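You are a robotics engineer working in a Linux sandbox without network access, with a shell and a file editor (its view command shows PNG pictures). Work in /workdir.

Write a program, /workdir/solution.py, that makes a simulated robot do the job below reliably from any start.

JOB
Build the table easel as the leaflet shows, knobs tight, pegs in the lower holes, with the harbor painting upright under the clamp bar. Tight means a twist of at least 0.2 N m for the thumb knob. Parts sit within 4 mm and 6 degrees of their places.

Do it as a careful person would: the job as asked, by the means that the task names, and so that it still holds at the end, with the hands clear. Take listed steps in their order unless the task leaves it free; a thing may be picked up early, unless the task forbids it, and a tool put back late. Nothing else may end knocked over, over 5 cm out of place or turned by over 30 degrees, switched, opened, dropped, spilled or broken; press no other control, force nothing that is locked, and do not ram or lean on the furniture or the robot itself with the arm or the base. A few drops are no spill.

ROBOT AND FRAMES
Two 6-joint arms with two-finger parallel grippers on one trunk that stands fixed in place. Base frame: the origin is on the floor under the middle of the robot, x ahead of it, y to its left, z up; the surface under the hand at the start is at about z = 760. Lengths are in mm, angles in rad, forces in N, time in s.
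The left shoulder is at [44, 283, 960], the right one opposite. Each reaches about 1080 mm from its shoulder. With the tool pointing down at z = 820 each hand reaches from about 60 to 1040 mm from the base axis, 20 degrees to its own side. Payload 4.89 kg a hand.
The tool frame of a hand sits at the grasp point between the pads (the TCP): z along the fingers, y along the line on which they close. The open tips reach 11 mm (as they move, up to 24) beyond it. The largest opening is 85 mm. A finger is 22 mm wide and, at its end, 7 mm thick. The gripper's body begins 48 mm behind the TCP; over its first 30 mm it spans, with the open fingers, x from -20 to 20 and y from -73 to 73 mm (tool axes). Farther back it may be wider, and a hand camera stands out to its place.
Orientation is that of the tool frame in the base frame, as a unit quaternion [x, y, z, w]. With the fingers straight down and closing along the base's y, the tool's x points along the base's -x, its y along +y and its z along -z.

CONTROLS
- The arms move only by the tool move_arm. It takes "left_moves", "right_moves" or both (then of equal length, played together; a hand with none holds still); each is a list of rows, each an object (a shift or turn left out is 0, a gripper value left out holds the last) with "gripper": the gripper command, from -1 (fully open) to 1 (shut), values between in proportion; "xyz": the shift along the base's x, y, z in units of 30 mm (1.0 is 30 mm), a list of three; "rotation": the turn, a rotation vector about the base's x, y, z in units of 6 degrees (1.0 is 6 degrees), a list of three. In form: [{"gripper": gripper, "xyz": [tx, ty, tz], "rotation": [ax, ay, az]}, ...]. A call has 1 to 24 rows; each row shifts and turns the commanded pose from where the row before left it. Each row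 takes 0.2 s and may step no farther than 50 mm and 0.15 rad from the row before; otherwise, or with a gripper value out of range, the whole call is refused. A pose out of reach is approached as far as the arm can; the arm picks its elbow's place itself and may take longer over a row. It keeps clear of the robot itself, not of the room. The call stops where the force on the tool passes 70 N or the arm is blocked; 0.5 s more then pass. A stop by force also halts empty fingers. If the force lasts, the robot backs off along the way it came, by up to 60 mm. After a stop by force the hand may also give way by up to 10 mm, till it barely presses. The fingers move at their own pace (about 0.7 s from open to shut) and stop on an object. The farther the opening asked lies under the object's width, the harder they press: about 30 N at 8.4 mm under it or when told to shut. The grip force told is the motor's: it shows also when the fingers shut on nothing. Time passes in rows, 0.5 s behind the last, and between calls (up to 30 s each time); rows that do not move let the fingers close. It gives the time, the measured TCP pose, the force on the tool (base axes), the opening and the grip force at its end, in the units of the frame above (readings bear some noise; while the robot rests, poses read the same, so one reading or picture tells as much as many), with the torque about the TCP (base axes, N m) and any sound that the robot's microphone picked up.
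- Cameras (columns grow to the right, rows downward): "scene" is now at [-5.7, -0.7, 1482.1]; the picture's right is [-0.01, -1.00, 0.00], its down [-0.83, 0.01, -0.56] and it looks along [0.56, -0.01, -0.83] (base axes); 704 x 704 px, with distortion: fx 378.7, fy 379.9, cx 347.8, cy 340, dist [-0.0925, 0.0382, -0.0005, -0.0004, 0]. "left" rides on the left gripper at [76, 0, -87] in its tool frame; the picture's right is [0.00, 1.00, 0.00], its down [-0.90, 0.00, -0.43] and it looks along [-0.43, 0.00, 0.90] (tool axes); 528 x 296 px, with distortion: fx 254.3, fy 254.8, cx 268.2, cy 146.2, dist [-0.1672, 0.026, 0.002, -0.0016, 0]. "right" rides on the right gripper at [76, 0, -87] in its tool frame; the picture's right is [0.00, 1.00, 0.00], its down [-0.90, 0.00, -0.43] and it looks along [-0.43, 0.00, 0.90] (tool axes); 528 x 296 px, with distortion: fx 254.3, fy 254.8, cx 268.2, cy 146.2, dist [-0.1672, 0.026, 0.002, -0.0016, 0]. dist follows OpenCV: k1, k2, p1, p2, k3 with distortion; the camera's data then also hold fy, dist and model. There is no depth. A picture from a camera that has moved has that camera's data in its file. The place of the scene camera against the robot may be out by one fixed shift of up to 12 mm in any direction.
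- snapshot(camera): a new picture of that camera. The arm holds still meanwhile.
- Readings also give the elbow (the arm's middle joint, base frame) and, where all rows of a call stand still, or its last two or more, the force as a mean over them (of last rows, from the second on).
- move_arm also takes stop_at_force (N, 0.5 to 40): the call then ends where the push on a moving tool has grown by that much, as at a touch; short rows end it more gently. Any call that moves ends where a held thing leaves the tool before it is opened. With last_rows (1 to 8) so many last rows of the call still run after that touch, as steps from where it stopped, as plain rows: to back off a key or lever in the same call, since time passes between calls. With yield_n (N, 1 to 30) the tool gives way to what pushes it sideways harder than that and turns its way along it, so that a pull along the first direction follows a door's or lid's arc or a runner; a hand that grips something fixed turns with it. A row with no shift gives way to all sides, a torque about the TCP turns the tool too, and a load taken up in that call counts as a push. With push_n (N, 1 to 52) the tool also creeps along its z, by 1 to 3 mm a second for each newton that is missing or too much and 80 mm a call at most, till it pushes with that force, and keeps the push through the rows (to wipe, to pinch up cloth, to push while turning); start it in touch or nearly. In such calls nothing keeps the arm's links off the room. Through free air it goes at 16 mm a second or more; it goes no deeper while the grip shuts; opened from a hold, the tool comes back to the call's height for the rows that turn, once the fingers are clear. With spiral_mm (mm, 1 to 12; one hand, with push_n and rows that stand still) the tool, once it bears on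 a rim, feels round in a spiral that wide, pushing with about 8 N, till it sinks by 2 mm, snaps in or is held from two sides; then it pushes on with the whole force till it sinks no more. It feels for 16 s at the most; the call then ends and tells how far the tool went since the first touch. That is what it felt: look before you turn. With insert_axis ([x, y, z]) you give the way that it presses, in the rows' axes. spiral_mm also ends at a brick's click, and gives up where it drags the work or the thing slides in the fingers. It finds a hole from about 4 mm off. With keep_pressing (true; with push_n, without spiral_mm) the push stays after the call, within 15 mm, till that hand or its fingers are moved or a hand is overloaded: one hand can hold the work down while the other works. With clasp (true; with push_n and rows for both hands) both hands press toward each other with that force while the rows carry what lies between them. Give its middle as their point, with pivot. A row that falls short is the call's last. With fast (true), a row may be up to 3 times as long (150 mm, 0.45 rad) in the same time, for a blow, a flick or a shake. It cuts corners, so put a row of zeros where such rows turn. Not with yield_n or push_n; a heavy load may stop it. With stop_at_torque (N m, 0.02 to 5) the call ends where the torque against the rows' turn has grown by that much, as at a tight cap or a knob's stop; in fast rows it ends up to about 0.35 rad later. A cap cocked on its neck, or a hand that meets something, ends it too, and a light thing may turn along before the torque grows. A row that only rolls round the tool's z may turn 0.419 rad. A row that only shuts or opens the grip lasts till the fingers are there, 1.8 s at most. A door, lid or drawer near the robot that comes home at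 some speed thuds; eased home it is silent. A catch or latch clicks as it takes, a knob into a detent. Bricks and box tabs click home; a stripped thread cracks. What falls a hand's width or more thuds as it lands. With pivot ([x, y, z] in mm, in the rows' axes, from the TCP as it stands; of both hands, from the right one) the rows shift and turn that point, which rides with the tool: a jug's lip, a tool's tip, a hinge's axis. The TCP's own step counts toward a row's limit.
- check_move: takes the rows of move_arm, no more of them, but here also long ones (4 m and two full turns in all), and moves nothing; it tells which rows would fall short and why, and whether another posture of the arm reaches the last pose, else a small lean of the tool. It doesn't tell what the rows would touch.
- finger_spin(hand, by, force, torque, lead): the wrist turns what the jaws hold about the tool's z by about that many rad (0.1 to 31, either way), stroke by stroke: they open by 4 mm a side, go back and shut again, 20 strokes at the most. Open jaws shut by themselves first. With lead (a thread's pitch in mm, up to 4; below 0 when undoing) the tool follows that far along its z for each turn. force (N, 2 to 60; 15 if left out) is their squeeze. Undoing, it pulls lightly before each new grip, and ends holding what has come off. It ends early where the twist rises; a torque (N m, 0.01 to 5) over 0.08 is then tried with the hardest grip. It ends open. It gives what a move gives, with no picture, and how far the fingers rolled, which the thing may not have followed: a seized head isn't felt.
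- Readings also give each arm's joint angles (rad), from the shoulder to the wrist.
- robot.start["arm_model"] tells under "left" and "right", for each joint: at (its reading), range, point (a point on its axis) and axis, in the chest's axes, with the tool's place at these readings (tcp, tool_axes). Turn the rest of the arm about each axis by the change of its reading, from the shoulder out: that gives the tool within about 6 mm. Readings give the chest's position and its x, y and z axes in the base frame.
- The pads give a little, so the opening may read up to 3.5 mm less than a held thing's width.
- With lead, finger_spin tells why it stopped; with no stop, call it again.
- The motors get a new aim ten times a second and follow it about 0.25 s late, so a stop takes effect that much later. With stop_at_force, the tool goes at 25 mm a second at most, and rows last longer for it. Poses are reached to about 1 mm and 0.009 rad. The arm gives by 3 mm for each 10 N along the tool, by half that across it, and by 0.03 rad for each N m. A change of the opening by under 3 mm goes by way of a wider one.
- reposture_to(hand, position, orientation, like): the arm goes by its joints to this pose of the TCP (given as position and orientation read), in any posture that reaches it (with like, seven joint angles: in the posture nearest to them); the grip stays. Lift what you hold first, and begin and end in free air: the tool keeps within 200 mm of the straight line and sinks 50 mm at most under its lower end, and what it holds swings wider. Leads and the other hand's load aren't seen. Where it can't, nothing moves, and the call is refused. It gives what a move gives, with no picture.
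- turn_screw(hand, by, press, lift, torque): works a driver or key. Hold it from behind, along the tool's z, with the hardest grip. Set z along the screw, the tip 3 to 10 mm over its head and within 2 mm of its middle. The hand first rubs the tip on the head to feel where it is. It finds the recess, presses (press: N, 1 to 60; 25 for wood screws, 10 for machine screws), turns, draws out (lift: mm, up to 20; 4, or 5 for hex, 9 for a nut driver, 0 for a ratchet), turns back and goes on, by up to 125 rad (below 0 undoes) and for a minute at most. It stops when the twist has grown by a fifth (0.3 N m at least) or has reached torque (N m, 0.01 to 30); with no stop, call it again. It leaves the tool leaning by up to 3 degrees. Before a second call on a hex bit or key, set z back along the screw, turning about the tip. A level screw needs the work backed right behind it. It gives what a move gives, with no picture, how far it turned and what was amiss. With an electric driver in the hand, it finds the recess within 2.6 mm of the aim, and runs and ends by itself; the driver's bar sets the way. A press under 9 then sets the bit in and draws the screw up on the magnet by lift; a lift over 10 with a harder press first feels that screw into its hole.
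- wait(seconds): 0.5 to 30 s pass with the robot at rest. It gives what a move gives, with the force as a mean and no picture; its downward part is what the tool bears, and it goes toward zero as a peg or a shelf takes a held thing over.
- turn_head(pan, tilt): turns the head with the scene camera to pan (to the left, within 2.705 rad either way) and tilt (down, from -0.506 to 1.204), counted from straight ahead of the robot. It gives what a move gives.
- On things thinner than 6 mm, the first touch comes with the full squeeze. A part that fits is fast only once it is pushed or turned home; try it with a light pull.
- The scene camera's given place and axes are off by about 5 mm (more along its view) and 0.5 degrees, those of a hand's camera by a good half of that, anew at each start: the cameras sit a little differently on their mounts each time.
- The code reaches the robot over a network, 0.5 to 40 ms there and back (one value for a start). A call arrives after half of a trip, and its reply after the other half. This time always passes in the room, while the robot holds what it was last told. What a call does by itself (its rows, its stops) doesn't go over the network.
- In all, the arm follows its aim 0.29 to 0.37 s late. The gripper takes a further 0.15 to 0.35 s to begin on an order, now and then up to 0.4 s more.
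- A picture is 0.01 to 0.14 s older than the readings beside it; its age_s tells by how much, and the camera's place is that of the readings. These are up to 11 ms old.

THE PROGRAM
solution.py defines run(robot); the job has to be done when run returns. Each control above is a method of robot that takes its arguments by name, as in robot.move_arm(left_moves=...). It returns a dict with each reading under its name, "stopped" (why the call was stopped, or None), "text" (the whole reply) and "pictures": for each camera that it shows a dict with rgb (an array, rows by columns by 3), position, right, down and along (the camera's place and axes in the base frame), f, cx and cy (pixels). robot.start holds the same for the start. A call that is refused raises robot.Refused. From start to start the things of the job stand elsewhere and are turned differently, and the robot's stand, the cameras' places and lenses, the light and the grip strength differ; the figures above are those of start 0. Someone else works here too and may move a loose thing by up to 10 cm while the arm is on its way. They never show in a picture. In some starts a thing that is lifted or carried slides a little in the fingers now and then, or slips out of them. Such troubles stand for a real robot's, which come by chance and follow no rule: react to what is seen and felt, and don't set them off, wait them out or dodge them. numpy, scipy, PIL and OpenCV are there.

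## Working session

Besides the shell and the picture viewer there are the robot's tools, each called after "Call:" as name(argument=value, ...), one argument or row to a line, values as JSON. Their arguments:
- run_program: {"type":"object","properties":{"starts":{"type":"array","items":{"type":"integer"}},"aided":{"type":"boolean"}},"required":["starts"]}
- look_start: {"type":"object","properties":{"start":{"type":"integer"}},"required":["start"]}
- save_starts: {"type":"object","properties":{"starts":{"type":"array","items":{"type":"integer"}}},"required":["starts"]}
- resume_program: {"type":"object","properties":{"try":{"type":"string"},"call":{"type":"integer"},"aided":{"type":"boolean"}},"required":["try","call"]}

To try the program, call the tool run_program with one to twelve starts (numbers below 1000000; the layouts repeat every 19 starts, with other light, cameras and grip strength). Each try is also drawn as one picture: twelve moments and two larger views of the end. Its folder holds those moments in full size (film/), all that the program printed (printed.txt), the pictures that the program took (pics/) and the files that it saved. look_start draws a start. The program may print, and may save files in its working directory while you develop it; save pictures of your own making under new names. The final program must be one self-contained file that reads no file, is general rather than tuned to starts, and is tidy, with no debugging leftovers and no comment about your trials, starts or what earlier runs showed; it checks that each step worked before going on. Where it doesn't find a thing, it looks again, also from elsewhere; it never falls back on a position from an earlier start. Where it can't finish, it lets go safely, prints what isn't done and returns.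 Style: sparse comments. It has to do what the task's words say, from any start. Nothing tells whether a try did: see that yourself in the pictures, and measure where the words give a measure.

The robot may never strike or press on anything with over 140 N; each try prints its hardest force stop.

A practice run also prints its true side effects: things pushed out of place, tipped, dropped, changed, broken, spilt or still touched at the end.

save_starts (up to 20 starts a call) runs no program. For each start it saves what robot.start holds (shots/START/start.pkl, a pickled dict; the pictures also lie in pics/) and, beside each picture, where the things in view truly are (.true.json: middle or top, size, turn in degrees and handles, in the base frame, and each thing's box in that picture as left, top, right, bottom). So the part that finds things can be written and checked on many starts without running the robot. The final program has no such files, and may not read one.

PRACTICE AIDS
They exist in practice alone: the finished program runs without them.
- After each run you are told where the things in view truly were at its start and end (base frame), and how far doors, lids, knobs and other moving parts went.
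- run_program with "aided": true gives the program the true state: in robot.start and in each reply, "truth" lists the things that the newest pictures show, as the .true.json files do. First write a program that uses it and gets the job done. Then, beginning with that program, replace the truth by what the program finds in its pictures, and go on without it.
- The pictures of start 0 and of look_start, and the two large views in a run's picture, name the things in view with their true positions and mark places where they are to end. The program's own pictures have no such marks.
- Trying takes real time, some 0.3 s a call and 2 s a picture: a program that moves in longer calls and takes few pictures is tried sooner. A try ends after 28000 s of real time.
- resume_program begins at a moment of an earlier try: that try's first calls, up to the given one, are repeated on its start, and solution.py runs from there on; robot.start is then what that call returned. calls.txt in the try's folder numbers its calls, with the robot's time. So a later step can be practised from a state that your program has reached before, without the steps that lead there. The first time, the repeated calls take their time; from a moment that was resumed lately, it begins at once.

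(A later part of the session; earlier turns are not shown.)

```bash
cd /workdir; cat dev/p4_shape.py dev/p6_arm.py
```

```text
# ---------------------------------------------------------------- shapes of the parts

CORNER, ROUND, RIM, LINE, BORDER = range(5)
POST_X, POST_LENGTH, PEG_HOLE, STUD_X = 45.0, 240.0, 66.0, 105.0
BASE_HEIGHT, STUD_HEIGHT, FLANGE, SOCKET_DEPTH = 20.0, 19.0, 12.0, 36.0
LEDGE_AT, PAINTING_AT, CLAMP_AT, TOP_DEPTH = 73.5, 89.0, 191.0, 14.0
SCOOP_BITE, SCOOP_OPENING = 6.0, 16.0
MOUTH = pose((0, 6.6, 52.0), turn(X, -12))
HALF_TURN, FACE_DOWN = pose(rotation=turn(Z, 180)), pose(4 * Z, turn(X, 180))
Grasp = collections.namedtuple("Grasp", "T width cost scoop opening", defaults=[0.0, None, 14.0])


class Shape:
    """A part as boxes, with points along the edges that show in a picture and points on its faces."""

    def __init__(self, colour, spacing=5.0, filling=None, proof=0.42, slop=0.6):
        self.colour, self.spacing, self.filling, self.proof, self.slop = colour, spacing, filling or colour, proof, slop
        self.solid, self.opaque = Boxes(), Boxes()
        self.records, self.grasps = [], []

    def edge(self, a, b, first, second, kind=CORNER, widths=(99, 99), colour=None, frame=np.eye(4), spacing=None):
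        a, b = np.asarray(a, float), np.asarray(b, float)
        length = np.linalg.norm(b - a)
        count = max(1, round(length / (spacing or self.spacing)))
        R = frame[:3, :3]
        for s in (np.arange(count) + 0.5) / count:
            self.records.append([*apply(frame, a + (b - a) * s), *R @ unit(b - a), *R @ first, *R @ second, *widths,
                                 length / count, kind, list(COLOURS).index(colour or self.colour)])

    def block(self, x, y, z, frame=np.eye(4), along=(0, 1, 2), colour=None):
        spans, E = np.array([x, y, z], float), np.eye(3)
        self.solid += box(x, y, z, frame)
        self.opaque += box(x, y, z, frame).grown(-0.3)
        for k in range(3):
            i, j = (k + 1) % 3, (k + 2) % 3
            for si, sj in itertools.product((0, 1), repeat=2):
                corner = spans[i, si] * E[i] + spans[j, sj] * E[j]
                if k in along:
                    self.edge(corner + spans[k, 0] * E[k], corner + spans[k, 1] * E[k], (2 * si - 1) * E[i],
                              (2 * sj - 1) * E[j], widths=np.ptp(spans, axis=1)[[j, i]], colour=colour, frame=frame,
                              spacing=min(self.spacing, np.ptp(spans[k]) / 4))

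    def rod(self, frame, radius, span, caps=(0, 1), colour=None):
        """A cylinder along the frame's z."""
        self.solid += box((-radius, radius), (-radius, radius), span, frame)
        for a, b in ((0.9, 0.4), (0.68, 0.68), (0.4, 0.9)):
            self.opaque += box((-a * radius, a * radius), (-b * radius, b * radius), span, frame).grown(-0.3)
        spokes = [turn(Z, angle) @ X for angle in range(0, 390, 15)]
        for before, spoke, after in zip(spokes, spokes[1:], spokes[2:]):
            self.edge(spoke * radius + (span[0] + 1) * Z, spoke * radius + (span[1] - 1) * Z, unit(before + spoke),
                      unit(spoke + after), ROUND, colour=colour, frame=frame, spacing=2.5)
            for end in caps:
                self.edge(spoke * radius + span[end] * Z, after * radius + span[end] * Z, (2 * end - 1) * Z,
                          unit(spoke + after), widths=(2 * radius, np.ptp(span)), colour=colour, frame=frame)

    def opening(self, frame, outline, kind=RIM):
        """A hole's outline, counter-clockwise in the frame's x and y, on a face whose normal is the frame's z."""
        points = [vec(x, y, 0) for x, y in outline]
        for a, b in zip(points, points[1:] + points[:1]):
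            self.edge(a, b, Z, cross(Z, unit(b - a)), kind, frame=frame, spacing=3.0 if kind == RIM else 6.0)

    def holds(self, centres, across, towards, width, depths, tilts=(0,), cost=0.0):
        """Adds grasps: depth is how far the pads pass the centre; tilts, the best first, are about the closing line."""
        for centre, toward, depth, tilt, side in itertools.product(centres, towards, depths, tilts, (1, -1)):
            z = turn(across, tilt) @ toward
            bite = (depth - 11 * abs(np.sin(np.radians(tilt)))) / np.cos(np.radians(tilt))
            T = pose(centre + z * (bite - tip_reach(width)), axes(side * across, z))
            lever = np.linalg.norm(centre - np.mean(centres, 0))
            drawback = cost + lever / 40 + abs(tilt - tilts[0]) / 30 + (max(depths) - depth) / 3
            self.grasps.append(Grasp(T, width, drawback))

    def finish(self, attitudes, axis=Z, fold=1):
        """attitudes are the ways it may lie, the usual one first; it looks the same fold times about the axis."""
        self.symmetries = [pose(rotation=turn(axis, 360 * k / fold)) for k in range(fold)]
        self.grasps.sort(key=lambda grasp: grasp.cost)
        data = np.array(self.records)
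        step, body = 0.4 * (data[:, 6:9] - data[:, 9:12]), self.opaque.grown(0.3)
        merged = body.contains(data[:, :3] + step) | body.contains(data[:, :3] - step)
        data = data[~merged | (data[:, 15] != CORNER)]
        self.points, self.tangents, self.first, self.second = np.split(data[:, :12], 4, axis=1)
        self.widths, self.lengths, self.kinds, self.colours = data[:, 12:14], *data[:, 14:].T
        corners = self.solid.corners()
        self.low, self.high = corners.min(0), corners.max(0)
        self.middle, self.size = (self.low + self.high) / 2, (self.high - self.low).max()
        self.attitudes = attitudes
        return self


def rectangle(width, depth):
    return [(-width / 2, -depth / 2), (width / 2, -depth / 2), (width / 2, depth / 2), (-width / 2, depth / 2)]


def circle(radius, count=12):
    return [(radius * np.cos(a), radius * np.sin(a)) for a in np.arange(count) * 2 * np.pi / count]


def facing(position, normal):
    return pose(position, axes(np.roll(np.abs(normal), 2), normal))


def rolled(rolls, headings=(0, 180), first=np.eye(3)):
    return [turn(Z, yaw) @ turn(X, roll) @ first for roll in rolls for yaw in headings]


def mortises(shape, frame, size):
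    for side in (-1, 1):
        shape.opening(frame @ pose((side * POST_X, 0, 0)), rectangle(*size))


def along_x(places, y, z):
    return [vec(x, y, z) for x in places]


def make_base():
    shape = Shape("wood", 7)
    shape.block((-130, 130), (-85, 85), (-BASE_HEIGHT, 0))
    for side in (-1, 1):
        shape.rod(pose((side * STUD_X, 0, 0)), 2.9, (0, STUD_HEIGHT), caps=(1,), colour="any")
    arc = [(90 + 11.3 * np.cos(a), 11.3 * np.sin(a)) for a in np.linspace(-np.pi / 2, np.pi / 2, 7)]
    shape.opening(pose((0, -58, 0)), arc + [(-x, -y) for x, y in arc], LINE)
    shape.holds([apply(MOUTH, -12 * Z)], MOUTH[:3, 1], [-MOUTH[:3, 2]], 30, [18])
    return shape.finish(rolled([0]))


def make_rail():
    shape = Shape("wood")
    shape.block((-124, 124), (-20, 20), (0, FLANGE))
    shape.block((-66, 66), (-15, 15), (-43, 0), MOUTH)
    mortises(shape, MOUTH, (23.0, 15.0))
    for side in (-1, 1):
        shape.opening(pose((side * STUD_X, 0, FLANGE)), circle(3.4))
    shape.holds(apply(MOUTH, along_x((0, -20, 20), 0, -12)), MOUTH[:3, 1], [-MOUTH[:3, 2]], 30, [14], (0, -20, 20))
    shape.holds(along_x((-85, 85), 0, 6), Z, [Y, -Y], 12, [6], cost=2)
    shape.holds(along_x((0, -80, 80), 0, 6), Y, [Z], 40, [6], (0, -25, 25), cost=2)
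    return shape.finish(rolled([0, 20, -20, 90, -90]))


def make_post():
    shape = Shape("wood")
    shape.block((-11, 11), (-7, 7), (2.5, POST_LENGTH - 2.5), along=(2,))
    shape.block((-9.3, 9.3), (-5.3, 5.3), (0, POST_LENGTH), along=(0, 1))
    for height, side in itertools.product((PEG_HOLE, PEG_HOLE + 22), (-1, 1)):
        shape.opening(facing((0, 7 * side, height), Y * side), circle(4.15))
    places, tilts = [vec(0, 0, z) for z in range(60, 230, 20)], (-30, -15, 0, -45, 30)
    shape.holds(places, X, [Y], 22, [10, 5], tilts)
    shape.holds(places, Y, [-X], 14, [9, 4], tilts, cost=1)
    shape.holds(places[1:-1], X, [Y], 22, [2, -1.5], (-15, 0), cost=2.5)
    return shape.finish(rolled(range(0, 180, 30), first=axes(-Z, X)), Z, 2)


def make_ledge():
    shape = Shape("wood")
    shape.block((-95, 95), (-29.5, 15.5), (0, 15.5))
    shape.block((-95, 95), (-29.5, -21), (14.5, 23))
    mortises(shape, pose((0, 0, 15.5)), (23.5, 15.2))
    mortises(shape, pose(rotation=turn(X, 180)), (23.5, 15.2))
    shape.holds(along_x((0, -40, 40, -78, 78), -7, 8), Y, [-Z, Z], 45, [11, 6], (0, -20, 20, -30, 30, -40, 40))
    shape.holds(along_x((0, -75, 75), -15, 11.5), Z, [Y], 23, [4], (0, -25, 25), cost=3)
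    shape.holds(along_x((0, -75, 75), 3, 7.75), Z, [-Y], 15.5, [3], (0, -25, 25), cost=3)
    return shape.finish(rolled(range(0, 360, 30)))


def make_clamp():
    shape = Shape("walnut")
    shape.block((-72, 72), (-25.5, 15.3), (0, 14))
    shape.block((-72, 72), (-25.5, -18.5), (-6, 1))
    mortises(shape, pose((0, 0, 14)), (23.5, 15.2))
    mortises(shape, pose(rotation=turn(X, 180)), (23.5, 15.2))
    shape.holds(along_x((0, -12, 12, -55, 55), -5.1, 7), Y, [-Z, Z], 40.8, [9, 5, 2], (0, -15, 15, -35, 35))
    shape.holds(along_x((0, -55, 55), -15, 4), Z, [Y, -Y], 20, [7], (0, -25, 25), cost=3)
    shape.holds(along_x((0, -62, 62), 3, 7), Z, [-Y], 14, [3], (0, -25, 25), cost=3)
    return shape.finish(rolled(range(0, 360, 30)))


def make_top():
    shape = Shape("wood")
    shape.block((-68, 68), (-14, 14), (0, 22))
    mortises(shape, pose(rotation=turn(X, 180)), (23.0, 15.0))
    shape.holds(along_x((0, -20, 20, -45, 45), 0, 11), Y, [-Z, Z], 28, [8, 3], (0, -20, 20, -35, 35, -50, 50))
    shape.holds(along_x((0, -15, 15, -50, 50), 0, 11), Z, [Y], 22, [9], (0, -25, 25), cost=2)
    return shape.finish(rolled(range(0, 360, 30), [0]), Z, 2)


def make_peg():
    shape, frame = Shape("walnut", proof=0.35), facing((0, 0, 0), Y)
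    shape.rod(frame, 7.5, (-18, 0))
    shape.rod(frame, 3.85, (0, 24), caps=(1,))
    for tilt, head in ((22, -13), (15, -13), (30, -11.7), (38, -10), (45, -8)):
        shape.holds([vec(0, head, 0)], X, [-Z], 15, [5.8, 4.5], [tilt], abs(tilt - 22) / 30)
    shape.holds([vec(0, -13, 0)], X, [-Z], 15, [3.2], [15], 1.2)
    shape.holds([vec(0, 18, 0)], X, [-Z, -Y], 7.7, [5], cost=3)
    shape.holds([vec(0, -9, 0)], X, [-Z], 15, [1.5], cost=4)
    shape.holds([vec(0, -6, 0)], X, [-Z], 15, [5], (-20, -35), cost=4)
    return shape.finish(rolled([0], first=turn(Z, 90)) + rolled([90], [0]), Y, 24)


def make_knob():
    shape = Shape("dark", filling="black", slop=1.0)
    shape.rod(np.eye(4), 13.1, (10, 21))
    shape.rod(np.eye(4), 7.1, (0, 6.5), caps=(0,))
    shape.opaque += box((-7, 7), (-7, 7), (7, 10))
    shape.opening(pose(rotation=turn(X, 180)), circle(2.9))
    shape.holds([vec(0, 0, 15)], Y, [-Z], 26, [6, 3])
    shape.holds([vec(0, 0, 15)], Y, [turn(Y, tilt) @ -Z for tilt in (30, 60, 90, 120)], 26, [5, 2], cost=4)
    shape.holds([vec(0, 0, 3)], Y, [Z], 14.6, [2.5], cost=3)
    shape.holds([vec(0, 0, -5.5)], Y, [X], 14.6, [7, 3.5], cost=3)
    attitudes = rolled([0, 180], [0]) + rolled([88, 60], range(0, 360, 45)) + rolled([25, 155], range(0, 360, 90))
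    return shape.finish(attitudes, Z, 24)


def make_painting():
    shape = Shape("card", filling="paint")
    shape.block((-76, 76), (-51, 51), (0, 4))
    shape.opening(pose((0, 0, 4)), rectangle(142, 92), BORDER)
    shape.holds(along_x((0, -8, 8), 44, 2), Z, [-Y], 4, [8])
    for side in (1, -1):
        shape.holds([vec(68 * side, 32, 2)], Z, [-side * X], 4, [8], (35 * side, 50 * side, 20 * side), cost=1)
    edges = [(X, 76), (-X, 76), (Y, 51), (-Y, 51)]
    for (out, far), along, pitch, side in itertools.product(edges, (0, -25, 25), (34, 39, 46), (1, -1)):
        edge = pose(far * out + along * np.cross(Z, out), axes(Z, -out))
        tool = pose((0, 0, SCOOP_BITE - tip_reach(4)), turn(Z, 90 - 90 * side))
        scoop = edge @ pose(rotation=turn(X, pitch)) @ shifted(tool, SCOOP_OPENING / 2 * Y)
        for side_up in (np.eye(4), FACE_DOWN):
            shape.grasps.append(Grasp(side_up @ edge @ shifted(tool, 2 * Y), 4, 1 + abs(along) / 25 + (pitch - 34) / 5,
                                      side_up @ scoop, SCOOP_OPENING - 4))
    return shape.finish(rolled([0, 180], [0]))


def make_board():
    shape = Shape("grey", 8, proof=0.3)
    shape.block((-140, 140), (-117.5, 117.5), (0, 8))
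    return shape.finish(rolled([0], [0]))


def make_leaflet():
    shape = Shape("card", 10)
    slope = pose((0, 0, 6), turn(X, -27))
    shape.block((-210, 210), (0, 1), (0, 297), slope, colour="white")
    shape.opaque += box((-200, 200), (1, 30), (0, 270), slope)
    shape.solid += box((-210, 210), (135, 195), (0, 265))
    return shape.finish([np.eye(3)])


def rests(places, top=16):
    return sum((box((x - 5, x + 5), (y - half, y + half), (8, top)) for x, y, half in places), Boxes())


BASE, RAIL, POST, LEDGE, CLAMP, TOP = make_base(), make_rail(), make_post(), make_ledge(), make_clamp(), make_top()
PEG, KNOB, PAINTING, BOARD, LEAFLET = make_peg(), make_knob(), make_painting(), make_board(), make_leaflet()
KNOB_BOARD_RESTS = (rests([(x, y, 14) for x in (-111, 16) for y in (-35, -98)] + [(97, 80, 4), (97, 20, 4)])
                    + rests([(-95, 58, 40), (-5, 58, 40)], 19))
POST_BOARD_RESTS = rests([(x, y, 14) for x in (-82, 82) for y in (-93, -39)] + [(-70, 22, 20), (70, 22, 20)])


# ---------------------------------------------------------------- arms

class Arm:
    def __init__(self, cell, name):
        self.cell, self.name = cell, name
        self.side = 1 if name == "left" else -1
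        self.chain = Chain(cell.robot.start["arm_model"][name], np.array(cell.reading["chest position"]))
        self.link_solids = self.chain.solids()
        self.camera = Camera()
        self.aim, self.parking = self.tool, pose((420, 420 * self.side, 1010), DOWN)
        self.parked = self.solid_at(self.parking).grown(14)
        self.held, self.grip, self.held_width = None, np.eye(4), 0.0

    def read(self, what):
        return np.array(self.cell.reading[f"{self.name}_{what}"], float)

    @property
    def other(self):
        return self.cell.arms["right" if self.name == "left" else "left"]

    @property
    def tool(self):
        return pose(self.read("position"), Rotation.from_quat(self.read("orientation")).as_matrix())

    @property
    def width(self):
        return int(np.clip(np.round(self.read("width")), 0, 85))

    @property
    def joints(self):
        return self.read("joint angles")[Chain.MOVING]

    @property
    def grasp(self):
        return Grasp(inv(self.grip), self.held_width)

    def links(self, q):
        frames = self.chain.links(q)
        return [solid.at(frames[i]) for i, solid in self.link_solids]

    def solid(self):
        return sum(self.links(self.joints), hand_solid(self.width).at(self.tool))

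    def solid_at(self, tool):
        q = self.chain.solve(tool)
        return sum([] if q is None else self.links(q), hand_solid(self.width).at(tool))

    def surroundings(self, without=(), other_arm=True):
        things = self.cell.obstacles(without=(self.held, *without))
        return things + self.other.solid().grown(14) if other_arm else things

    def clearance(self, tool, things, width=None, q=None, load=None):
        """The least gap between the arm at this pose and the given things; very negative when out of reach."""
        q = self.chain.solve(tool) if q is None else q
        if self.chain.margin(q) < 0.04:
            return -100.0
        upper, fore, *wrist = self.links(q)
        hand = hand_solid(self.width if width is None else width).at(tool)
        if load is not None:
            hand += load.at(tool)
        return min(hand.distance(things), sum(wrist, fore).distance(things) - 8, 3 * hand.distance(fore + upper) - 12)

    def slack(self, tool, things, width):
        """Like clearance, but the pads may come four times as near, and a joint near its end counts as tight."""
        q = self.chain.solve(tool)
        travel = 100 * self.chain.margin(q) - 8
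        if travel < 0:
            return -100.0
        upper, fore, *wrist = self.links(q)
        return min(travel, hand_slack(tool, things, width), sum(wrist, fore).distance(things) - 10,
                   HOUSING.at(tool).distance(fore + upper) - 12)

    def load(self):
        return self.held.solid().at(inv(self.tool)) if self.held else None

    def command(self, rows, **options):
        stopped = self.cell.call("move_arm", **{self.name + "_moves": rows}, **options)["stopped"]
        if stopped or gap(self.aim, self.tool)[0] > 8:
            self.aim = self.tool
        self.confirm_hold()
        return stopped

    def play(self, poses, **options):
        """Runs through the poses; gives the reason if it was stopped."""
        for first in range(0, len(poses), 24):
            rows = []
            for T in poses[first:first + 24]:
                rows.append({"xyz": ((T[:3, 3] - self.aim[:3, 3]) / 30).tolist(),
                             "rotation": (np.degrees(rotvec(T[:3, :3] @ self.aim[:3, :3].T)) / 6).tolist()})
                self.aim = T
            stopped = self.command(rows, **options)
            if stopped:
                return stopped
        return None

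    def trim(self):
        """Takes in half of the arm's present error; all of it would set the sticking joints hunting."""
        self.aim = between(self.aim, self.tool, 0.5)

    def glide(self, goal, step=20.0, **options):
        self.trim()
        return self.play(straight(self.aim, goal, step), **options)

    def slide(self, shift, step=20.0, **options):
        return self.play(straight(self.aim, shifted(self.aim, shift), step), **options)

    def settle(self, goal, point=None, within=0.5):
        """Goes to the goal and works off what the point that rides with the tool is then out by."""
        point = goal[:3, 3] if point is None else point
        self.trim()
        self.play(straight(self.aim, goal, 10.0) + [goal])
        for _ in range(3):
            miss = point - apply(self.tool @ inv(goal), point)
            if np.linalg.norm(miss) < within:
                break
            self.play([shifted(self.aim, 0.7 * miss)] * 2)

    def open_to(self, width):
        self.command([{"gripper": float(np.clip((42.5 - width) / 43.2, -1, 1)) if width < 85 else -1.0}])

    def shut(self):
        self.command([{"gripper": 1.0}])
        return float(self.read("width"))

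    def confirm_hold(self):
        if self.held and self.read("width") < self.held_width - min(3.0, 0.6 * self.held_width):
            part, self.held = self.held, None
            part.lost = True
            raise Trouble(f"the {part.name} slipped out of the fingers")

    def leg(self, start, goal, free):
        """Poses along a line, with the wrist turning the way that its joints allow; None if it is not free."""
        qa, qb = self.chain.solve(start), self.chain.solve(goal)
        if qa is None or qb is None:
            return None
        count = int(max(2, gap(start, goal)[0] / 28, np.abs(qb - qa)[3:].sum() / 0.11)) + 1
        poses = [None] * count
        for i in sorted(range(count), key=lambda i: (i % 4 != 2, i)):
            s = (i + 1) / count
            blend = qa + (qb - qa) * s
            T = pose(start[:3, 3] + (goal[:3, 3] - start[:3, 3]) * s, self.chain.forward(blend)[:3, :3])
            q = self.chain.solve(T)
            if q is None or np.abs(q - blend).max() > 1.0 or not free(T, q):
                return None
            poses[i] = T
        return poses[:-1] + [goal]

    def escapes(self, end, free, random):
        """Poses around a tight spot that can be reached from it."""
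        shifts = (random.uniform([-150, -100, -20], [20, 100, 120]) - random.uniform(0, 110) * end[:3, 2]
                  for _ in range(200))
        spots = (shifted(end, shift * random.uniform(0.4, 1)) for shift in shifts)
        return list(itertools.islice((T for T in spots if free(T) and self.leg(end, T, free)), 8)) or [end]

    def detours(self, start, goal, free):
        yield []
        top = max(start[2, 3], goal[2, 3])
        for rise, back in [(0, 0), (50, 0), (0, 90), (120, 0), (60, 90), (200, 0), (130, 130), (280, 50)]:
            ends = [pose(vec(T[0, 3] - back, T[1, 3], top + rise), T[:3, :3]) for T in (start, goal)]
            yield ends
            yield ends[:1]
            yield ends[1:]
        random = np.random.default_rng(0)
        escapes = [self.escapes(T, free, random) for T in (start, goal)]
        for _ in range(120):
            outs = [spots[random.integers(len(spots))] for spots in escapes]
            middle = pose(random.uniform([420, -250, 930], [680, 250, 1180]) + 200 * self.side * Y,
                          turn(Z, random.uniform(-90, 90)) @ DOWN)
            yield outs if random.random() < 0.3 else [outs[0], middle, outs[1]]

    def route(self, goal):
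        things, load, start = self.surroundings(), self.load(), self.tool
        ends = [(T[:3, 3], self.clearance(T, things, load=load)) for T in (start, goal)]
        if ends[1][1] < 0:
            return None

        def free(T, q=None):
            margin = min(max(room, -4) - 1 + 0.1 * np.linalg.norm(T[:3, 3] - end) for end, room in ends)
            return self.clearance(T, things, q=q, load=load) >= min(16.0, margin)

        for detour in self.detours(start, goal, free):
            if not all(free(T) for T in detour):
                continue
            legs = []
            for a, b in zip([start] + detour, detour + [goal]):
                if max(gap(a, b)) > 0.01:
                    legs.append(self.leg(a, b, free))
                    if legs[-1] is None:
                        break
            else:
                return legs
        return None

    def ease_out(self):
        """Feels its way out of a spot that is too tight for any route to start from."""
        things, load = self.surroundings(), self.load()
        shifts = [10 * unit(way) for way in itertools.product((-1, 0, 1), repeat=3) if any(way)]
        for _ in range(5):
            if self.clearance(self.tool, things, load=load) > -4:
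                return
            best = max(shifts,
                       key=lambda shift: self.clearance(shifted(self.tool, shift), things, load=load) + 0.2 * shift[2])
            log("ease out", self.name, self.clearance(self.tool, things, load=load), best)
            if self.slide(best, 2.5, stop_at_force=5.0):
                return

    def travel_to_any(self, goals):
        """Goes to the first of the goals to which there is a free way; tells whether there was one."""
        self.ease_out()
        for goal in goals[:8]:
            legs = self.route(goal)
            if legs is not None:
                self.follow(legs, goal)
                return True
        return False

    def travel(self, goal):
        if not self.travel_to_any([goal]):
            raise Trouble(f"the {self.name} hand has no free way")

    def follow(self, legs, goal):
        self.trim()
        poses = [self.aim]
        for leg in legs:
            for i, T in enumerate(leg):
                poses += straight(poses[-1], T, 15.0 if i in (0, len(leg) - 1) else 45.0)
            poses.append(poses[-1])
        stopped = self.play(poses[1:])
        off, tilt = gap(self.tool, goal)
        if stopped or off > 8 or tilt > 3:
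            self.cell.call("wait", seconds=1.0)
            self.confirm_hold()
            raise Trouble(f"the {self.name} hand did not arrive ({stopped or 'it fell short'})")

    def park(self):
        """Makes way for the other arm; with a load it stays over the table."""
        if self.held:
            spots = [apply(self.cell.leaflet.T, (-self.side * aside, -190, up))
                     for aside in (400, 320) for up in (200, 280)]
            goals = [pose(spot, turn(Z, yaw) @ self.tool[:3, :3]) for spot in spots for yaw in (0, 35 * self.side)]
        else:
            goals = [self.parking]
        if max(gap(self.tool, goals[0])) > 10 and not self.travel_to_any(goals):
            raise Trouble(f"the {self.name} hand cannot make way")


def hand_slack(tool, things, width):
    return min(4 * pads(round(width)).at(tool).distance(things, 5),
               (linkage(round(width)) + HOUSING).at(tool).distance(things, 20))


def backed(tool, distance):
    return shifted(tool, -distance * tool[:3, 2])


def between(A, B, share):
    twist = Rotation.from_rotvec(rotvec(B[:3, :3] @ A[:3, :3].T) * share).as_matrix()
    return pose(A[:3, 3] + (B[:3, 3] - A[:3, 3]) * share, twist @ A[:3, :3])


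def straight(start, goal, step):
    distance, degrees = gap(start, goal)
    count = int(max(distance / step, degrees / min(8.0, 0.4 * step))) + 1
    return [between(start, goal, (i + 1) / count) for i in range(count)]


def looking_at(target, yaw, tilt, distance):
    """The tool pose whose camera looks at the target, leaning from the vertical toward the heading yaw."""
    rotation = turn(Z, yaw) @ turn(Y, CAMERA_PITCH - tilt) @ DOWN
    return pose(target - rotation @ (MOUNT[:3, 2] * distance + CAMERA_AT), rotation)
```

```bash
cd /workdir; cat dev/p9_job.py
```

```text
# ---------------------------------------------------------------- joining parts

STANDOFF, HOVER, TIGHT, ATTEMPTS = 42.0, 9.0, 0.35, 5
ON_TABLE, MOUNTED, WATCHED = (4, 4, 0.8, 0.1, 0.1, 2), (2, 2, 1.5, 0.3, 0.3, 0.4), (0.6, 0.6, 0.6, 0.1, 0.1, 0.15)


class Joint:
    """Where a part goes. mouth() is a frame at the place of first contact, with z along the way out."""

    def __init__(self, part, owner, guides, mouth, depth, seat=np.eye(4), span=40.0, push=8.0, play=0.4, feel=3.0):
        self.part, self.owner, self.guides, self.mouth = part, owner, guides, mouth
        self.seat, self.depth, self.span, self.play = seat, depth, span, play
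        self.feel, self.push = feel, push

    def at(self, height):
        """The part's pose at this height over its seat."""
        return self.mouth() @ pose((0, 0, height - self.depth)) @ self.seat

    def path(self):
        return [self.at(h) for h in np.linspace(self.depth + STANDOFF, 0, 3 + int(self.depth / 40))]

    def offset(self):
        return self.mouth()[:3, :3].T @ (self.part.T[:3, 3] - self.at(0)[:3, 3])

    def height(self):
        return self.offset()[2]

    def tilt(self):
        return min(gap(self.part.T @ S, self.at(0))[1] for S in self.part.shape.symmetries)

    def near(self):
        return np.hypot(*self.offset()[:2]) < 15 and self.height() < self.depth + STANDOFF + 15

    def engaged(self):
        return np.hypot(*self.offset()[:2]) < 4.0 and self.height() < self.depth - 1 and self.tilt() < 9

    def home(self):
        return self.engaged() and abs(self.height()) < 2.6 and abs(self.offset()[0]) < 3.0

    def pivot(self, guide):
        """A frame with the guide's axes at the mouth."""
        return pose(apply(inv(guide.T), self.mouth()[:3, 3]))

    def focus(self):
        return self.mouth()[:3, 3] + 30 * Z * (self.part.shape is PAINTING)

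    def side(self):
        """The direction from which the joint is best seen."""
        return self.mouth()[:3, :3] @ (-Y if self.part.shape is PAINTING else Z)

    def look(self, cell, arm, parts):
        return cell.look(arm, parts, self.focus(), 170 + self.span / 2, self.span, 2, self.side())


def measure(cell, joint):
    """Takes the exact place of what the part is to be joined to; where that is hidden, the base tells it."""
    for _ in range(2):
        arm = cell.free_arm(joint.part.middle)
        arm.other.park()
        views = joint.look(cell, arm, joint.guides)
        base_seen = cell.track(cell.base, views, ON_TABLE)
        if all([base_seen if guide is cell.base else cell.track(guide, views, MOUNTED, joint.pivot(guide))
                for guide in joint.guides]):
            return
        cell.inspect(cell.base)


def bring(cell, joint, arm):
    """Carries the part to a stand over its place, and brings the other hand's camera there to watch."""
    part, watcher = joint.part, arm.other
    watcher.park()
    choice = way_to_set(cell, part, arm, arm.grasp, joint.path())
    if choice is None:
        raise Trouble(f"the {part.name} cannot be brought to its place with this grasp")
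    arm.grip = arm.grip @ inv(choice.symmetry)
    part.T = arm.tool @ arm.grip
    tools = [T @ inv(arm.grip) for T in joint.path()]
    arm.travel(tools[0])
    swept = sum((arm.solid_at(T) + arm.load().at(T) for T in tools + [backed(tools[-1], 60)]), Boxes())
    near = joint.at(joint.depth + HOVER)
    here, part.T, tool = part.T, near, near @ inv(arm.grip)
    spots = cell.viewpoints(watcher, joint.guides + [part], joint.focus(), 170 + joint.span / 2, joint.span,
                            [(tool @ MOUNT)[:3, 3]], swept, arm.solid_at(tool), joint.side())
    part.T = here
    watcher.open_to(85)
    watcher.travel_to_any(spots)


def align(cell, joint, arm):
    """Comes nearer as both cameras confirm the part and its place; tells whether the place is still there."""
    planned = None
    for _ in range(6):
        if planned is None or max(gap(planned, arm.grip)) > 4:
            bring(cell, joint, arm)
            planned = arm.grip
        else:
            arm.settle(joint.at(joint.depth + HOVER) @ inv(arm.grip), joint.mouth()[:3, 3], 0.8)
        views, before = cell.snap(arm, arm.other), joint.offset()
        check_grip(arm, views)
        fits = [Fit(guide, guide.T, views, WATCHED, (6, 3, 2.5), joint.pivot(guide)) for guide in joint.guides]
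        for guide, fit in zip(joint.guides, fits):
            log("still", guide.name, fit, guide.T)
            if fit.good:
                guide.move(fit.T)
        if not any(fit.good for fit in fits) and Fit(cell.base, cell.base.T, views, MOUNTED, (4, 2.5)).refuted:
            return False
        surprise = np.linalg.norm(joint.offset() - before)
        log("align", surprise, joint.offset() - joint.depth * Z, joint.tilt())
        if joint.height() < joint.depth + 2 * HOVER and surprise < 1.2:
            break
    return True


def trials(joint, arm, pitch):
    """Holds the part just over its mouth: first at the middle, then at spots on two rings around that."""
    mouth = joint.mouth()
    for ring, count in ((0, 1), (1, 6), (2, 10)):
        for k in range(count):
            aside = mouth[:3, :3] @ turn(Z, 360 * k / count) @ X * ring * pitch
            arm.settle(shifted(joint.at(joint.depth + 2.5), aside) @ inv(arm.grip), mouth[:3, 3], 0.45)
            yield mouth[:3, 2]
            arm.slide(mouth[:3, 2] * (joint.depth + 2.5 - joint.height()), 2.0)


def enter(joint, arm):
    """Feels the part into the mouth of its place; tells whether it went in."""
    way = min(joint.depth, 7.0)
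    for out in trials(joint, arm, 1.0):
        arm.slide(-out * (joint.height() - joint.depth + way), 0.8, stop_at_force=joint.feel)
        log("enter", joint.offset() - joint.depth * Z, arm.read("contact_force"), arm.read("ft_torque"))
        if joint.height() < joint.depth - way + 2.5:
            return True
    return False


def catch_thread(joint, arm):
    """Turns the knob on the end of its stud till a light pull no longer lifts it; tells whether it has caught."""
    arm.other.park()
    for out in trials(joint, arm, 1.4):
        met = arm.slide(-out * (joint.height() - 1), 0.7, stop_at_force=2.0)
        log("touch", met and "stopped", joint.offset(), arm.read("contact_force"))
        if met:
            axis, start = pose(joint.part.middle), arm.aim
            degrees = min(110.0, np.degrees(arm.joints[5] - arm.chain.limits[5, 0]) - 10)
            arm.play([axis @ pose(rotation=turn(out, -angle)) @ inv(axis) @ start
                      for angle in np.linspace(0, degrees, 15)[1:]], push_n=4.0)
            arm.aim, before = arm.tool, joint.height()
            arm.slide(5 * out, 0.7, stop_at_force=3.0)
            log("pull", before, joint.offset(), arm.read("contact_force"), arm.read("ft_torque"))
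            if joint.height() < before + 2:
                return True
    return False


def drive(joint, arm):
    """Slides the part home, giving way to the side where it binds; tells whether it was felt to arrive."""
    out = joint.mouth()[:3, 2]
    for push in joint.push * np.linspace(1, 2, 5):
        stopped = joint.height() > 8 and arm.slide(-out * (joint.height() - 6), 3.0, stop_at_force=push)
        stopped = stopped or arm.slide(-out * (joint.height() + 8), 0.9, stop_at_force=push)
        log("home", stopped and "stopped", joint.offset(), arm.read("contact_force"), arm.read("ft_torque"))
        if not stopped or joint.height() < 3:
            return bool(stopped)
        force = arm.read("contact_force")
        arm.slide(2 * out + np.clip(0.35 * (force - out * (force @ out)), -1.5, 1.5))
    return False


def screw(cell, joint, arm):
    """Turns the knob down its stud; tells whether the twist rose to tight at the bottom."""
    seat, arm.held = arm.tool[2, 3] - joint.height(), None
    arm.open_to(arm.width + RELEASE)
    arm.settle(pose(vec(*joint.part.middle[:2], arm.tool[2, 3]), axes(arm.tool[:3, 1], -Z)))
    for _ in range(4):
        reply = cell.call("finger_spin", hand=arm.name, by=20.0, torque=TIGHT, lead=1.0)
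        log("spin", reply["stopped"], reply["text"].split("fingers rolled")[-1][:9].strip(), arm.tool[:3, 3], arm.tool[2, 3] - seat)
        arm.aim = arm.tool
        if reply["stopped"]:
            break
    tight = "twist" in (reply["stopped"] or "") and arm.tool[2, 3] < seat + 4
    joint.part.T = joint.at(0)
    arm.slide(40 * Z)
    return tight


def finish(cell, joint, arm):
    """Takes a part that has begun to enter the rest of the way and lets go; tells whether it was felt to be home."""
    if joint.part.shape is KNOB:
        return screw(cell, joint, arm)
    felt = drive(joint, arm)
    let_go(arm)
    return felt


def attach(cell, joint, arm):
    aligned = align(cell, joint, arm)
    checkpoint(cell, "aligned " + joint.part.name)
    if aligned and (catch_thread if joint.part.shape is KNOB else enter)(joint, arm):
        return finish(cell, joint, arm)
    arm.other.park()
    arm.glide(joint.path()[0] @ inv(arm.grip), 8.0)
    raise Trouble(f"the {joint.part.name} did not go in" if aligned else "the easel has moved")


def follow_up(cell, joint):
    """Takes hold again of a part that stopped short of its seat, and finishes it."""
    part = joint.part
    taking = plan_direct(cell, part, [part.T, joint.at(0)])
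    if taking is None:
        raise Trouble(f"the {part.name} is stuck out of reach")
    part.T = part.T @ taking.symmetry
    return take(cell, taking.arm, part, taking.grasp) and finish(cell, joint, taking.arm)


def seated(cell, joint, felt):
    """Looks whether the part is in its place; it counts as lost if it is not on the way there either."""
    part, views = joint.part, cell.snap(*cell.arms.values())
    about, spread = inv(joint.at(0)) @ joint.mouth(), (1.0 + joint.play, 1.5, 3, *[joint.play] * 3)
    for again in (False, True):
        if again:
            arm = cell.free_arm(part.middle)
            arm.other.park()
            views = joint.look(cell, arm, [part]) if part.shape in (POST, PAINTING) else cell.look(
                arm, [part], part.middle, 170 + joint.span / 2, 2 * joint.span)
            cell.track(cell.base, views, ON_TABLE)
        fit = max((Fit(part, joint.at(height), views, spread, (8, 4, 2.5), about)
                   for height in np.arange(0, joint.depth, 5)), key=lambda fit: fit.merit)
        log("seat", part.name, fit, joint.at(0))
        if fit.good or (again and felt and not fit.refuted):
            part.lost = False
            part.move(fit.T if fit.good else joint.at(0))
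            log("result", joint.offset(), joint.tilt())
            if joint.home():
                return True
    part.lost = part.lost or not fit.good
    return False


def attempt_joint(cell, joint):
    """One attempt at the joint, from wherever the part now is; tells whether it is done."""
    part = joint.part
    if part.lost and part.shape is not KNOB and joint.near() and seated(cell, joint, False):
        return True
    if part.lost:
        cell.refind(part)
    if cell.holder(part) is None and joint.engaged():
        felt = follow_up(cell, joint)
    else:
        measure(cell, joint)
        felt = attach(cell, joint, fetch(cell, part, joint.path()))
    return seated(cell, joint, felt) and (felt or part.shape is not KNOB)


def mount(cell, joint):
    part = joint.part
    for attempt in range(ATTEMPTS):
        try:
            if attempt:
                free_hands(cell, keep=part if attempt % 2 or part is cell.painting else None)
            if attempt_joint(cell, joint):
                part.placed = True
                joint.owner.carried.append(part)
                return
        except Trouble as trouble:
            print(f"Trying again: {trouble}.")
    raise Trouble(f"the {part.name} is not in its place")


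def face_front(cell):
    """Turns the base, by the rail that is screwed to it, till its front can be worked on."""
    base, home = cell.base, apply(cell.leaflet.T, (0, -165, 0))
    rotations = [turn(Z, yaw) @ cell.leaflet.T[:3, :3] for yaw in (0, -10, 10)]
    for _ in range(ATTEMPTS):
        if angle_of(base.T[:3, :3].T @ rotations[0]) < 25 and np.linalg.norm(base.middle - home) < 90:
            return
        try:
            places = list(itertools.islice(free_places(cell, base, rotations, home, 8), 12))
            if not places:
                return
            set_down(cell, fetch(cell, base, [shifted(places[0], 45 * Z), places[0]]), places)
        except Trouble as trouble:
            print(f"Trying again: {trouble}.")
            free_hands(cell)
        cell.inspect(base)


def along_posts(cell, height):
    """A frame midway between the posts, this far from their lower ends."""
    left, right = sorted(cell.posts, key=lambda post: apply(inv(cell.rail.T), post.middle)[0])
    ends = [apply(post.T, height * Z) for post in (left, right)]
    z = unit(left.T[:3, 2] + right.T[:3, 2])
    return pose(np.mean(ends, 0), axes(np.cross(z, ends[1] - ends[0]), z))


def peg_hole(cell, post):
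    front = -post.T[:3, 1] * np.sign(post.T[:3, 1] @ cell.rail.T[:3, 1])
    return pose(apply(post.T, PEG_HOLE * Z) + 7 * front, axes(post.T[:3, 2], front))


def joints(cell):
    """The leaflet's steps in their order."""
    base, rail, posts = cell.base, cell.rail, cell.posts

    def on(part, frame):
        return lambda: part.T @ frame

    def tops():
        return along_posts(cell, POST_LENGTH)

    def shelf():
        return along_posts(cell, PAINTING_AT) @ pose((0, -8.5, 0), turn(X, 15)) @ pose(8 * Z)

    steps = [Joint(rail, base, [base], on(base, pose(STUD_HEIGHT * Z)), STUD_HEIGHT, span=125)]
    studs = sorted((vec(side * STUD_X, 0, STUD_HEIGHT) for side in (1, -1)),
                   key=lambda stud: -abs(apply(base.T, stud)[1]))
    knobs = sorted(cell.knobs, key=lambda knob: np.linalg.norm(knob.middle - apply(base.T, studs[0])))
    for knob, stud in zip(knobs, studs):
        steps.append(Joint(knob, rail, [base], on(base, pose(stud)), STUD_HEIGHT - FLANGE, span=60))
    for post, side in zip(posts, (1, -1)):
        socket = on(rail, MOUTH @ pose(side * POST_X * X))
        steps.append(Joint(post, rail, [rail], socket, SOCKET_DEPTH, push=13, feel=9))
    for peg, post in zip(cell.pegs, posts):
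        hole = functools.partial(peg_hole, cell, post)
        steps.append(Joint(peg, post, [post], hole, 24, pose(24 * Z, turn(X, -90)), push=4, play=2))
    upright = pose(rotation=turn(X, -15)) @ pose(51 * Z, turn(X, 90))
    return steps + [
        Joint(cell.ledge, rail, posts, tops, POST_LENGTH - LEDGE_AT, span=70, push=6, play=1.5),
        Joint(cell.painting, rail, posts, shelf, 8, upright, span=90, push=2.5, play=2),
        Joint(cell.clamp, rail, posts, tops, POST_LENGTH - CLAMP_AT, span=70, push=4, play=1.5),
        Joint(cell.top, rail, posts, tops, TOP_DEPTH, span=70, push=10, play=1.5)]


def review(cell):
    """A last look at the whole easel from both sides; a part that is plainly not in its place is not done."""
    views = []
    for arm in cell.arms.values():
        arm.other.park()
        views += cell.look(arm, cell.parts[1:], cell.ledge.middle, 300, 200, 1, -cell.rail.T[:3, 1])
    cell.track(cell.base, views, ON_TABLE)
    for part in (*cell.knobs, *cell.pegs, cell.ledge, cell.painting, cell.clamp, cell.top):
        fit = Fit(part, part.T, views, MOUNTED, (4, 2.5))
        log("review", part.name, fit, part.T)
        part.placed &= fit.length < 50 or fit.support > 0.6 * fit.proof
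    cell.painting.placed &= not upside_down(cell.painting.T, views)


def withdraw(cell):
    for step in (functools.partial(free_hands, cell), *(arm.park for arm in cell.arms.values())):
        try:
            step()
        except Trouble as trouble:
            print(f"While withdrawing: {trouble}.")


def run(robot):
    cell = Cell(robot)
    try:
        if not restore(cell):
            cell.survey()
        for joint in joints(cell):
            if not joint.part.placed:
                checkpoint(cell, joint.part.name)
                if joint.part is cell.posts[0]:
                    face_front(cell)
                mount(cell, joint)
        checkpoint(cell, "end")
        review(cell)
    except Exception as cause:
        print(f"Giving up: {cause}.")
    withdraw(cell)
    missing = [part.name for part in cell.parts[1:] if not part.placed]
    print("Not in place: " + ", ".join(missing) + "." if missing else "The easel is built.")
```

```bash
cd /workdir; cat dev/quick.py dev/t_drops.py dev/t_carry.py; ls runs | tail -30; ls runs/019_start58 runs/019_start61
```

```text
__name__='quick'
exec(open('/workdir/dev/dry.py').read())
def upto(n,k):
    c=world(n); J=joints(c)
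    for j in J[:k]:
        if j.part is c.posts[0]: turn_base(c)
        j.part.T=j.at(0); j.part.placed=True; j.owner.carried.append(j.part)
    if J[k].part is c.posts[0]: turn_base(c)
    return c,J[k]
def turn_base(c):
    base, home = c.base, apply(c.leaflet.T, (0, -165, 0))
    rotations = [turn(Z, yaw) @ c.leaflet.T[:3, :3] for yaw in (0, -10, 10)]
    if angle_of(base.T[:3, :3].T @ rotations[0]) < 25 and np.linalg.norm(base.middle - home) < 90: return
    base.move(next(free_places(c, base, rotations, home, 8)))
def why(c,arm,tool,width,without):
    q=arm.chain.solve(tool)
    if q is None: return 'no ik'
    obs={'table':box((380, 1500), (-1000, 1000), (TABLE - 100, TABLE)),'fix':c.fixtures,'leaf':LEAFLET.solid.grown(4).at(c.leaflet.T),
      'behind':box((-900, 900), (55, 700), (0, 28)).at(c.leaflet.T),'far':box((-900, 900), (190, 700), (0, 400)).at(c.leaflet.T)}
    for i,p in enumerate(c.known(without)): obs[p.name+str(i)]=p.shape.solid.at(p.T)
    up,fo,w1,w2=arm.links(q); out=['margin %.2f'%arm.chain.margin(q),'self %.0f'%HOUSING.at(tool).distance(fo+up)]
    for n,b,lim in (('pads',pads(round(width)).at(tool),2),('link',linkage(round(width)).at(tool),6),('hous',HOUSING.at(tool),6),('fore',fo,16),('w1',w1,16),('w2',w2,16)):
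        for k,o in obs.items():
            d=b.distance(o)
            if d<lim: out.append('%s-%s %.1f'%(n,k,d))
    return ' | '.join(out)
exec(open('/workdir/dev/quick.py').read())
from scipy.optimize import minimize
def rest(c,p,xy,R,top):
    things=c.fixtures+box((380,1500),(-1000,1000),(TABLE-100,TABLE))
    things=sum((q.shape.solid.at(q.T) for q in c.known([p])),things)
    def h(a):
        RR=Rotation.from_rotvec([a[0],a[1],0]).as_matrix()@R; z=top
        for _ in range(25):
            d=p.shape.solid.at(lying(p.shape,vec(*xy,z),RR)).distance(things,300)
            if d<0.05: break
            z-=d
        return z if d>-1 else 2000
    r=minimize(h,[0,0],method='Nelder-Mead',options=dict(initial_simplex=[[0,0],[.2,0],[0,.2]],maxfev=70,xatol=.005,fatol=.1))
    return lying(p.shape,vec(*xy,r.fun),Rotation.from_rotvec([*r.x,0]).as_matrix()@R),r.fun
def sample(n,k,rng):
    c,j=upto(n,k); p=j.part
    while True:
        s=rng.choice([0,1,rng.random()],p=[.45,.3,.25]); xy=(p.middle*(1-s)+j.at(0)[:3,3]*s)[:2]+rng.normal(0,45,2)
        R=turn(Z,rng.uniform(0,360))@turn(X,90*rng.integers(4) if p.shape not in(PAINTING,) else 180*rng.integers(2))@p.shape.attitudes[0]
        T,z=rest(c,p,xy,R,TABLE+110)
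        if z<TABLE+62 and p.shape.solid.at(T).distance(LEAFLET.solid.at(c.leaflet.T))>0: p.T=T; return c,j
if __name__=='quick' and sys.argv[0].endswith('t_drops.py'):
  out=[]
  for seed in eval(sys.argv[1]):
    rng=np.random.default_rng(seed); k=[0,1,3,5,7,8,9,10,4,2,6][seed%11]; n=int(rng.choice(list(W)))
    c,j=sample(n,k,rng); p=j.part; t=time.time()
    r='direct' if plan_direct(c,p,j.path()) else 'handover' if plan_handover(c,p,j.path()) else 'relay' if plan_relay(c,p,j.path()) else 'nudge' if any(frees(c,p,NUDGE*s[2]) for s in strokes(c,p)) else 'other' if (o:=hindrance(c,p)) and plan_relay(c,o,[o.T]) else 'blind' if list(strokes(c,p)) else 'NONE'
    takes=sum(bool(way_to_take(c,p,a,g)) for g in p.shape.grasps for a in c.arms.values()) if r=='NONE' else ''
    Rw=p.T[:3,:3]@p.shape.attitudes[0].T
    print(seed,n,p.name,r,takes,'base',apply(inv(c.base.T),p.middle).round(),'leaf',apply(inv(c.leaflet.T),p.middle).round(),'pitch %.0f upz %.2f'%(np.degrees(np.arcsin(Rw[2,0])),Rw[2,2]),'%.0fs'%(time.time()-t),flush=True)
exec(open('/workdir/dev/quick.py').read())
_follow=Arm.follow
OUT=[]
def follow(a,legs,goal):
    if a.held:
        m=np.array([apply(inv(a.cell.leaflet.T)@T@a.grip,a.held.shape.middle) for leg in legs for T in leg])
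        if len(m): OUT.append('%s %d/%d:%.0f^%.0f'%(a.held.name[:4],m[:,1].argmin(),len(m),m[:,1].min(),m[:,2].max()))
    _follow(a,legs,goal)
Arm.follow=follow
for n in [int(x) for x in sys.argv[1:] if x.isdigit()]:
    c=world(n); t=time.time(); OUT.clear()
    try:
        for j in joints(c):
            if j.part is c.posts[0]: face_front(c)
            mount(c,j)
        print(n,round(time.time()-t),' | '.join(OUT),flush=True)
    except Exception:
        print(n,'FAILED at',j.part.name,traceback.format_exc()[-500:],flush=True)
017_start23
017_start24
017_start26
017_start28
017_start29
017_start30
017_start36
018_start38
018_start39
018_start41
018_start44
018_start46
018_start50
018_start51
018_start52
018_start53
018_start54
018_start56
019_start57
019_start58
019_start59
019_start60
019_start61
019_start62
019_start63
019_start64
019_start65
019_start66
019_start67
019_start68
runs/019_start58:
calls.txt
film.png
printed.txt
solution.py

runs/019_start61:
calls.txt
film.png
printed.txt
solution.py
```

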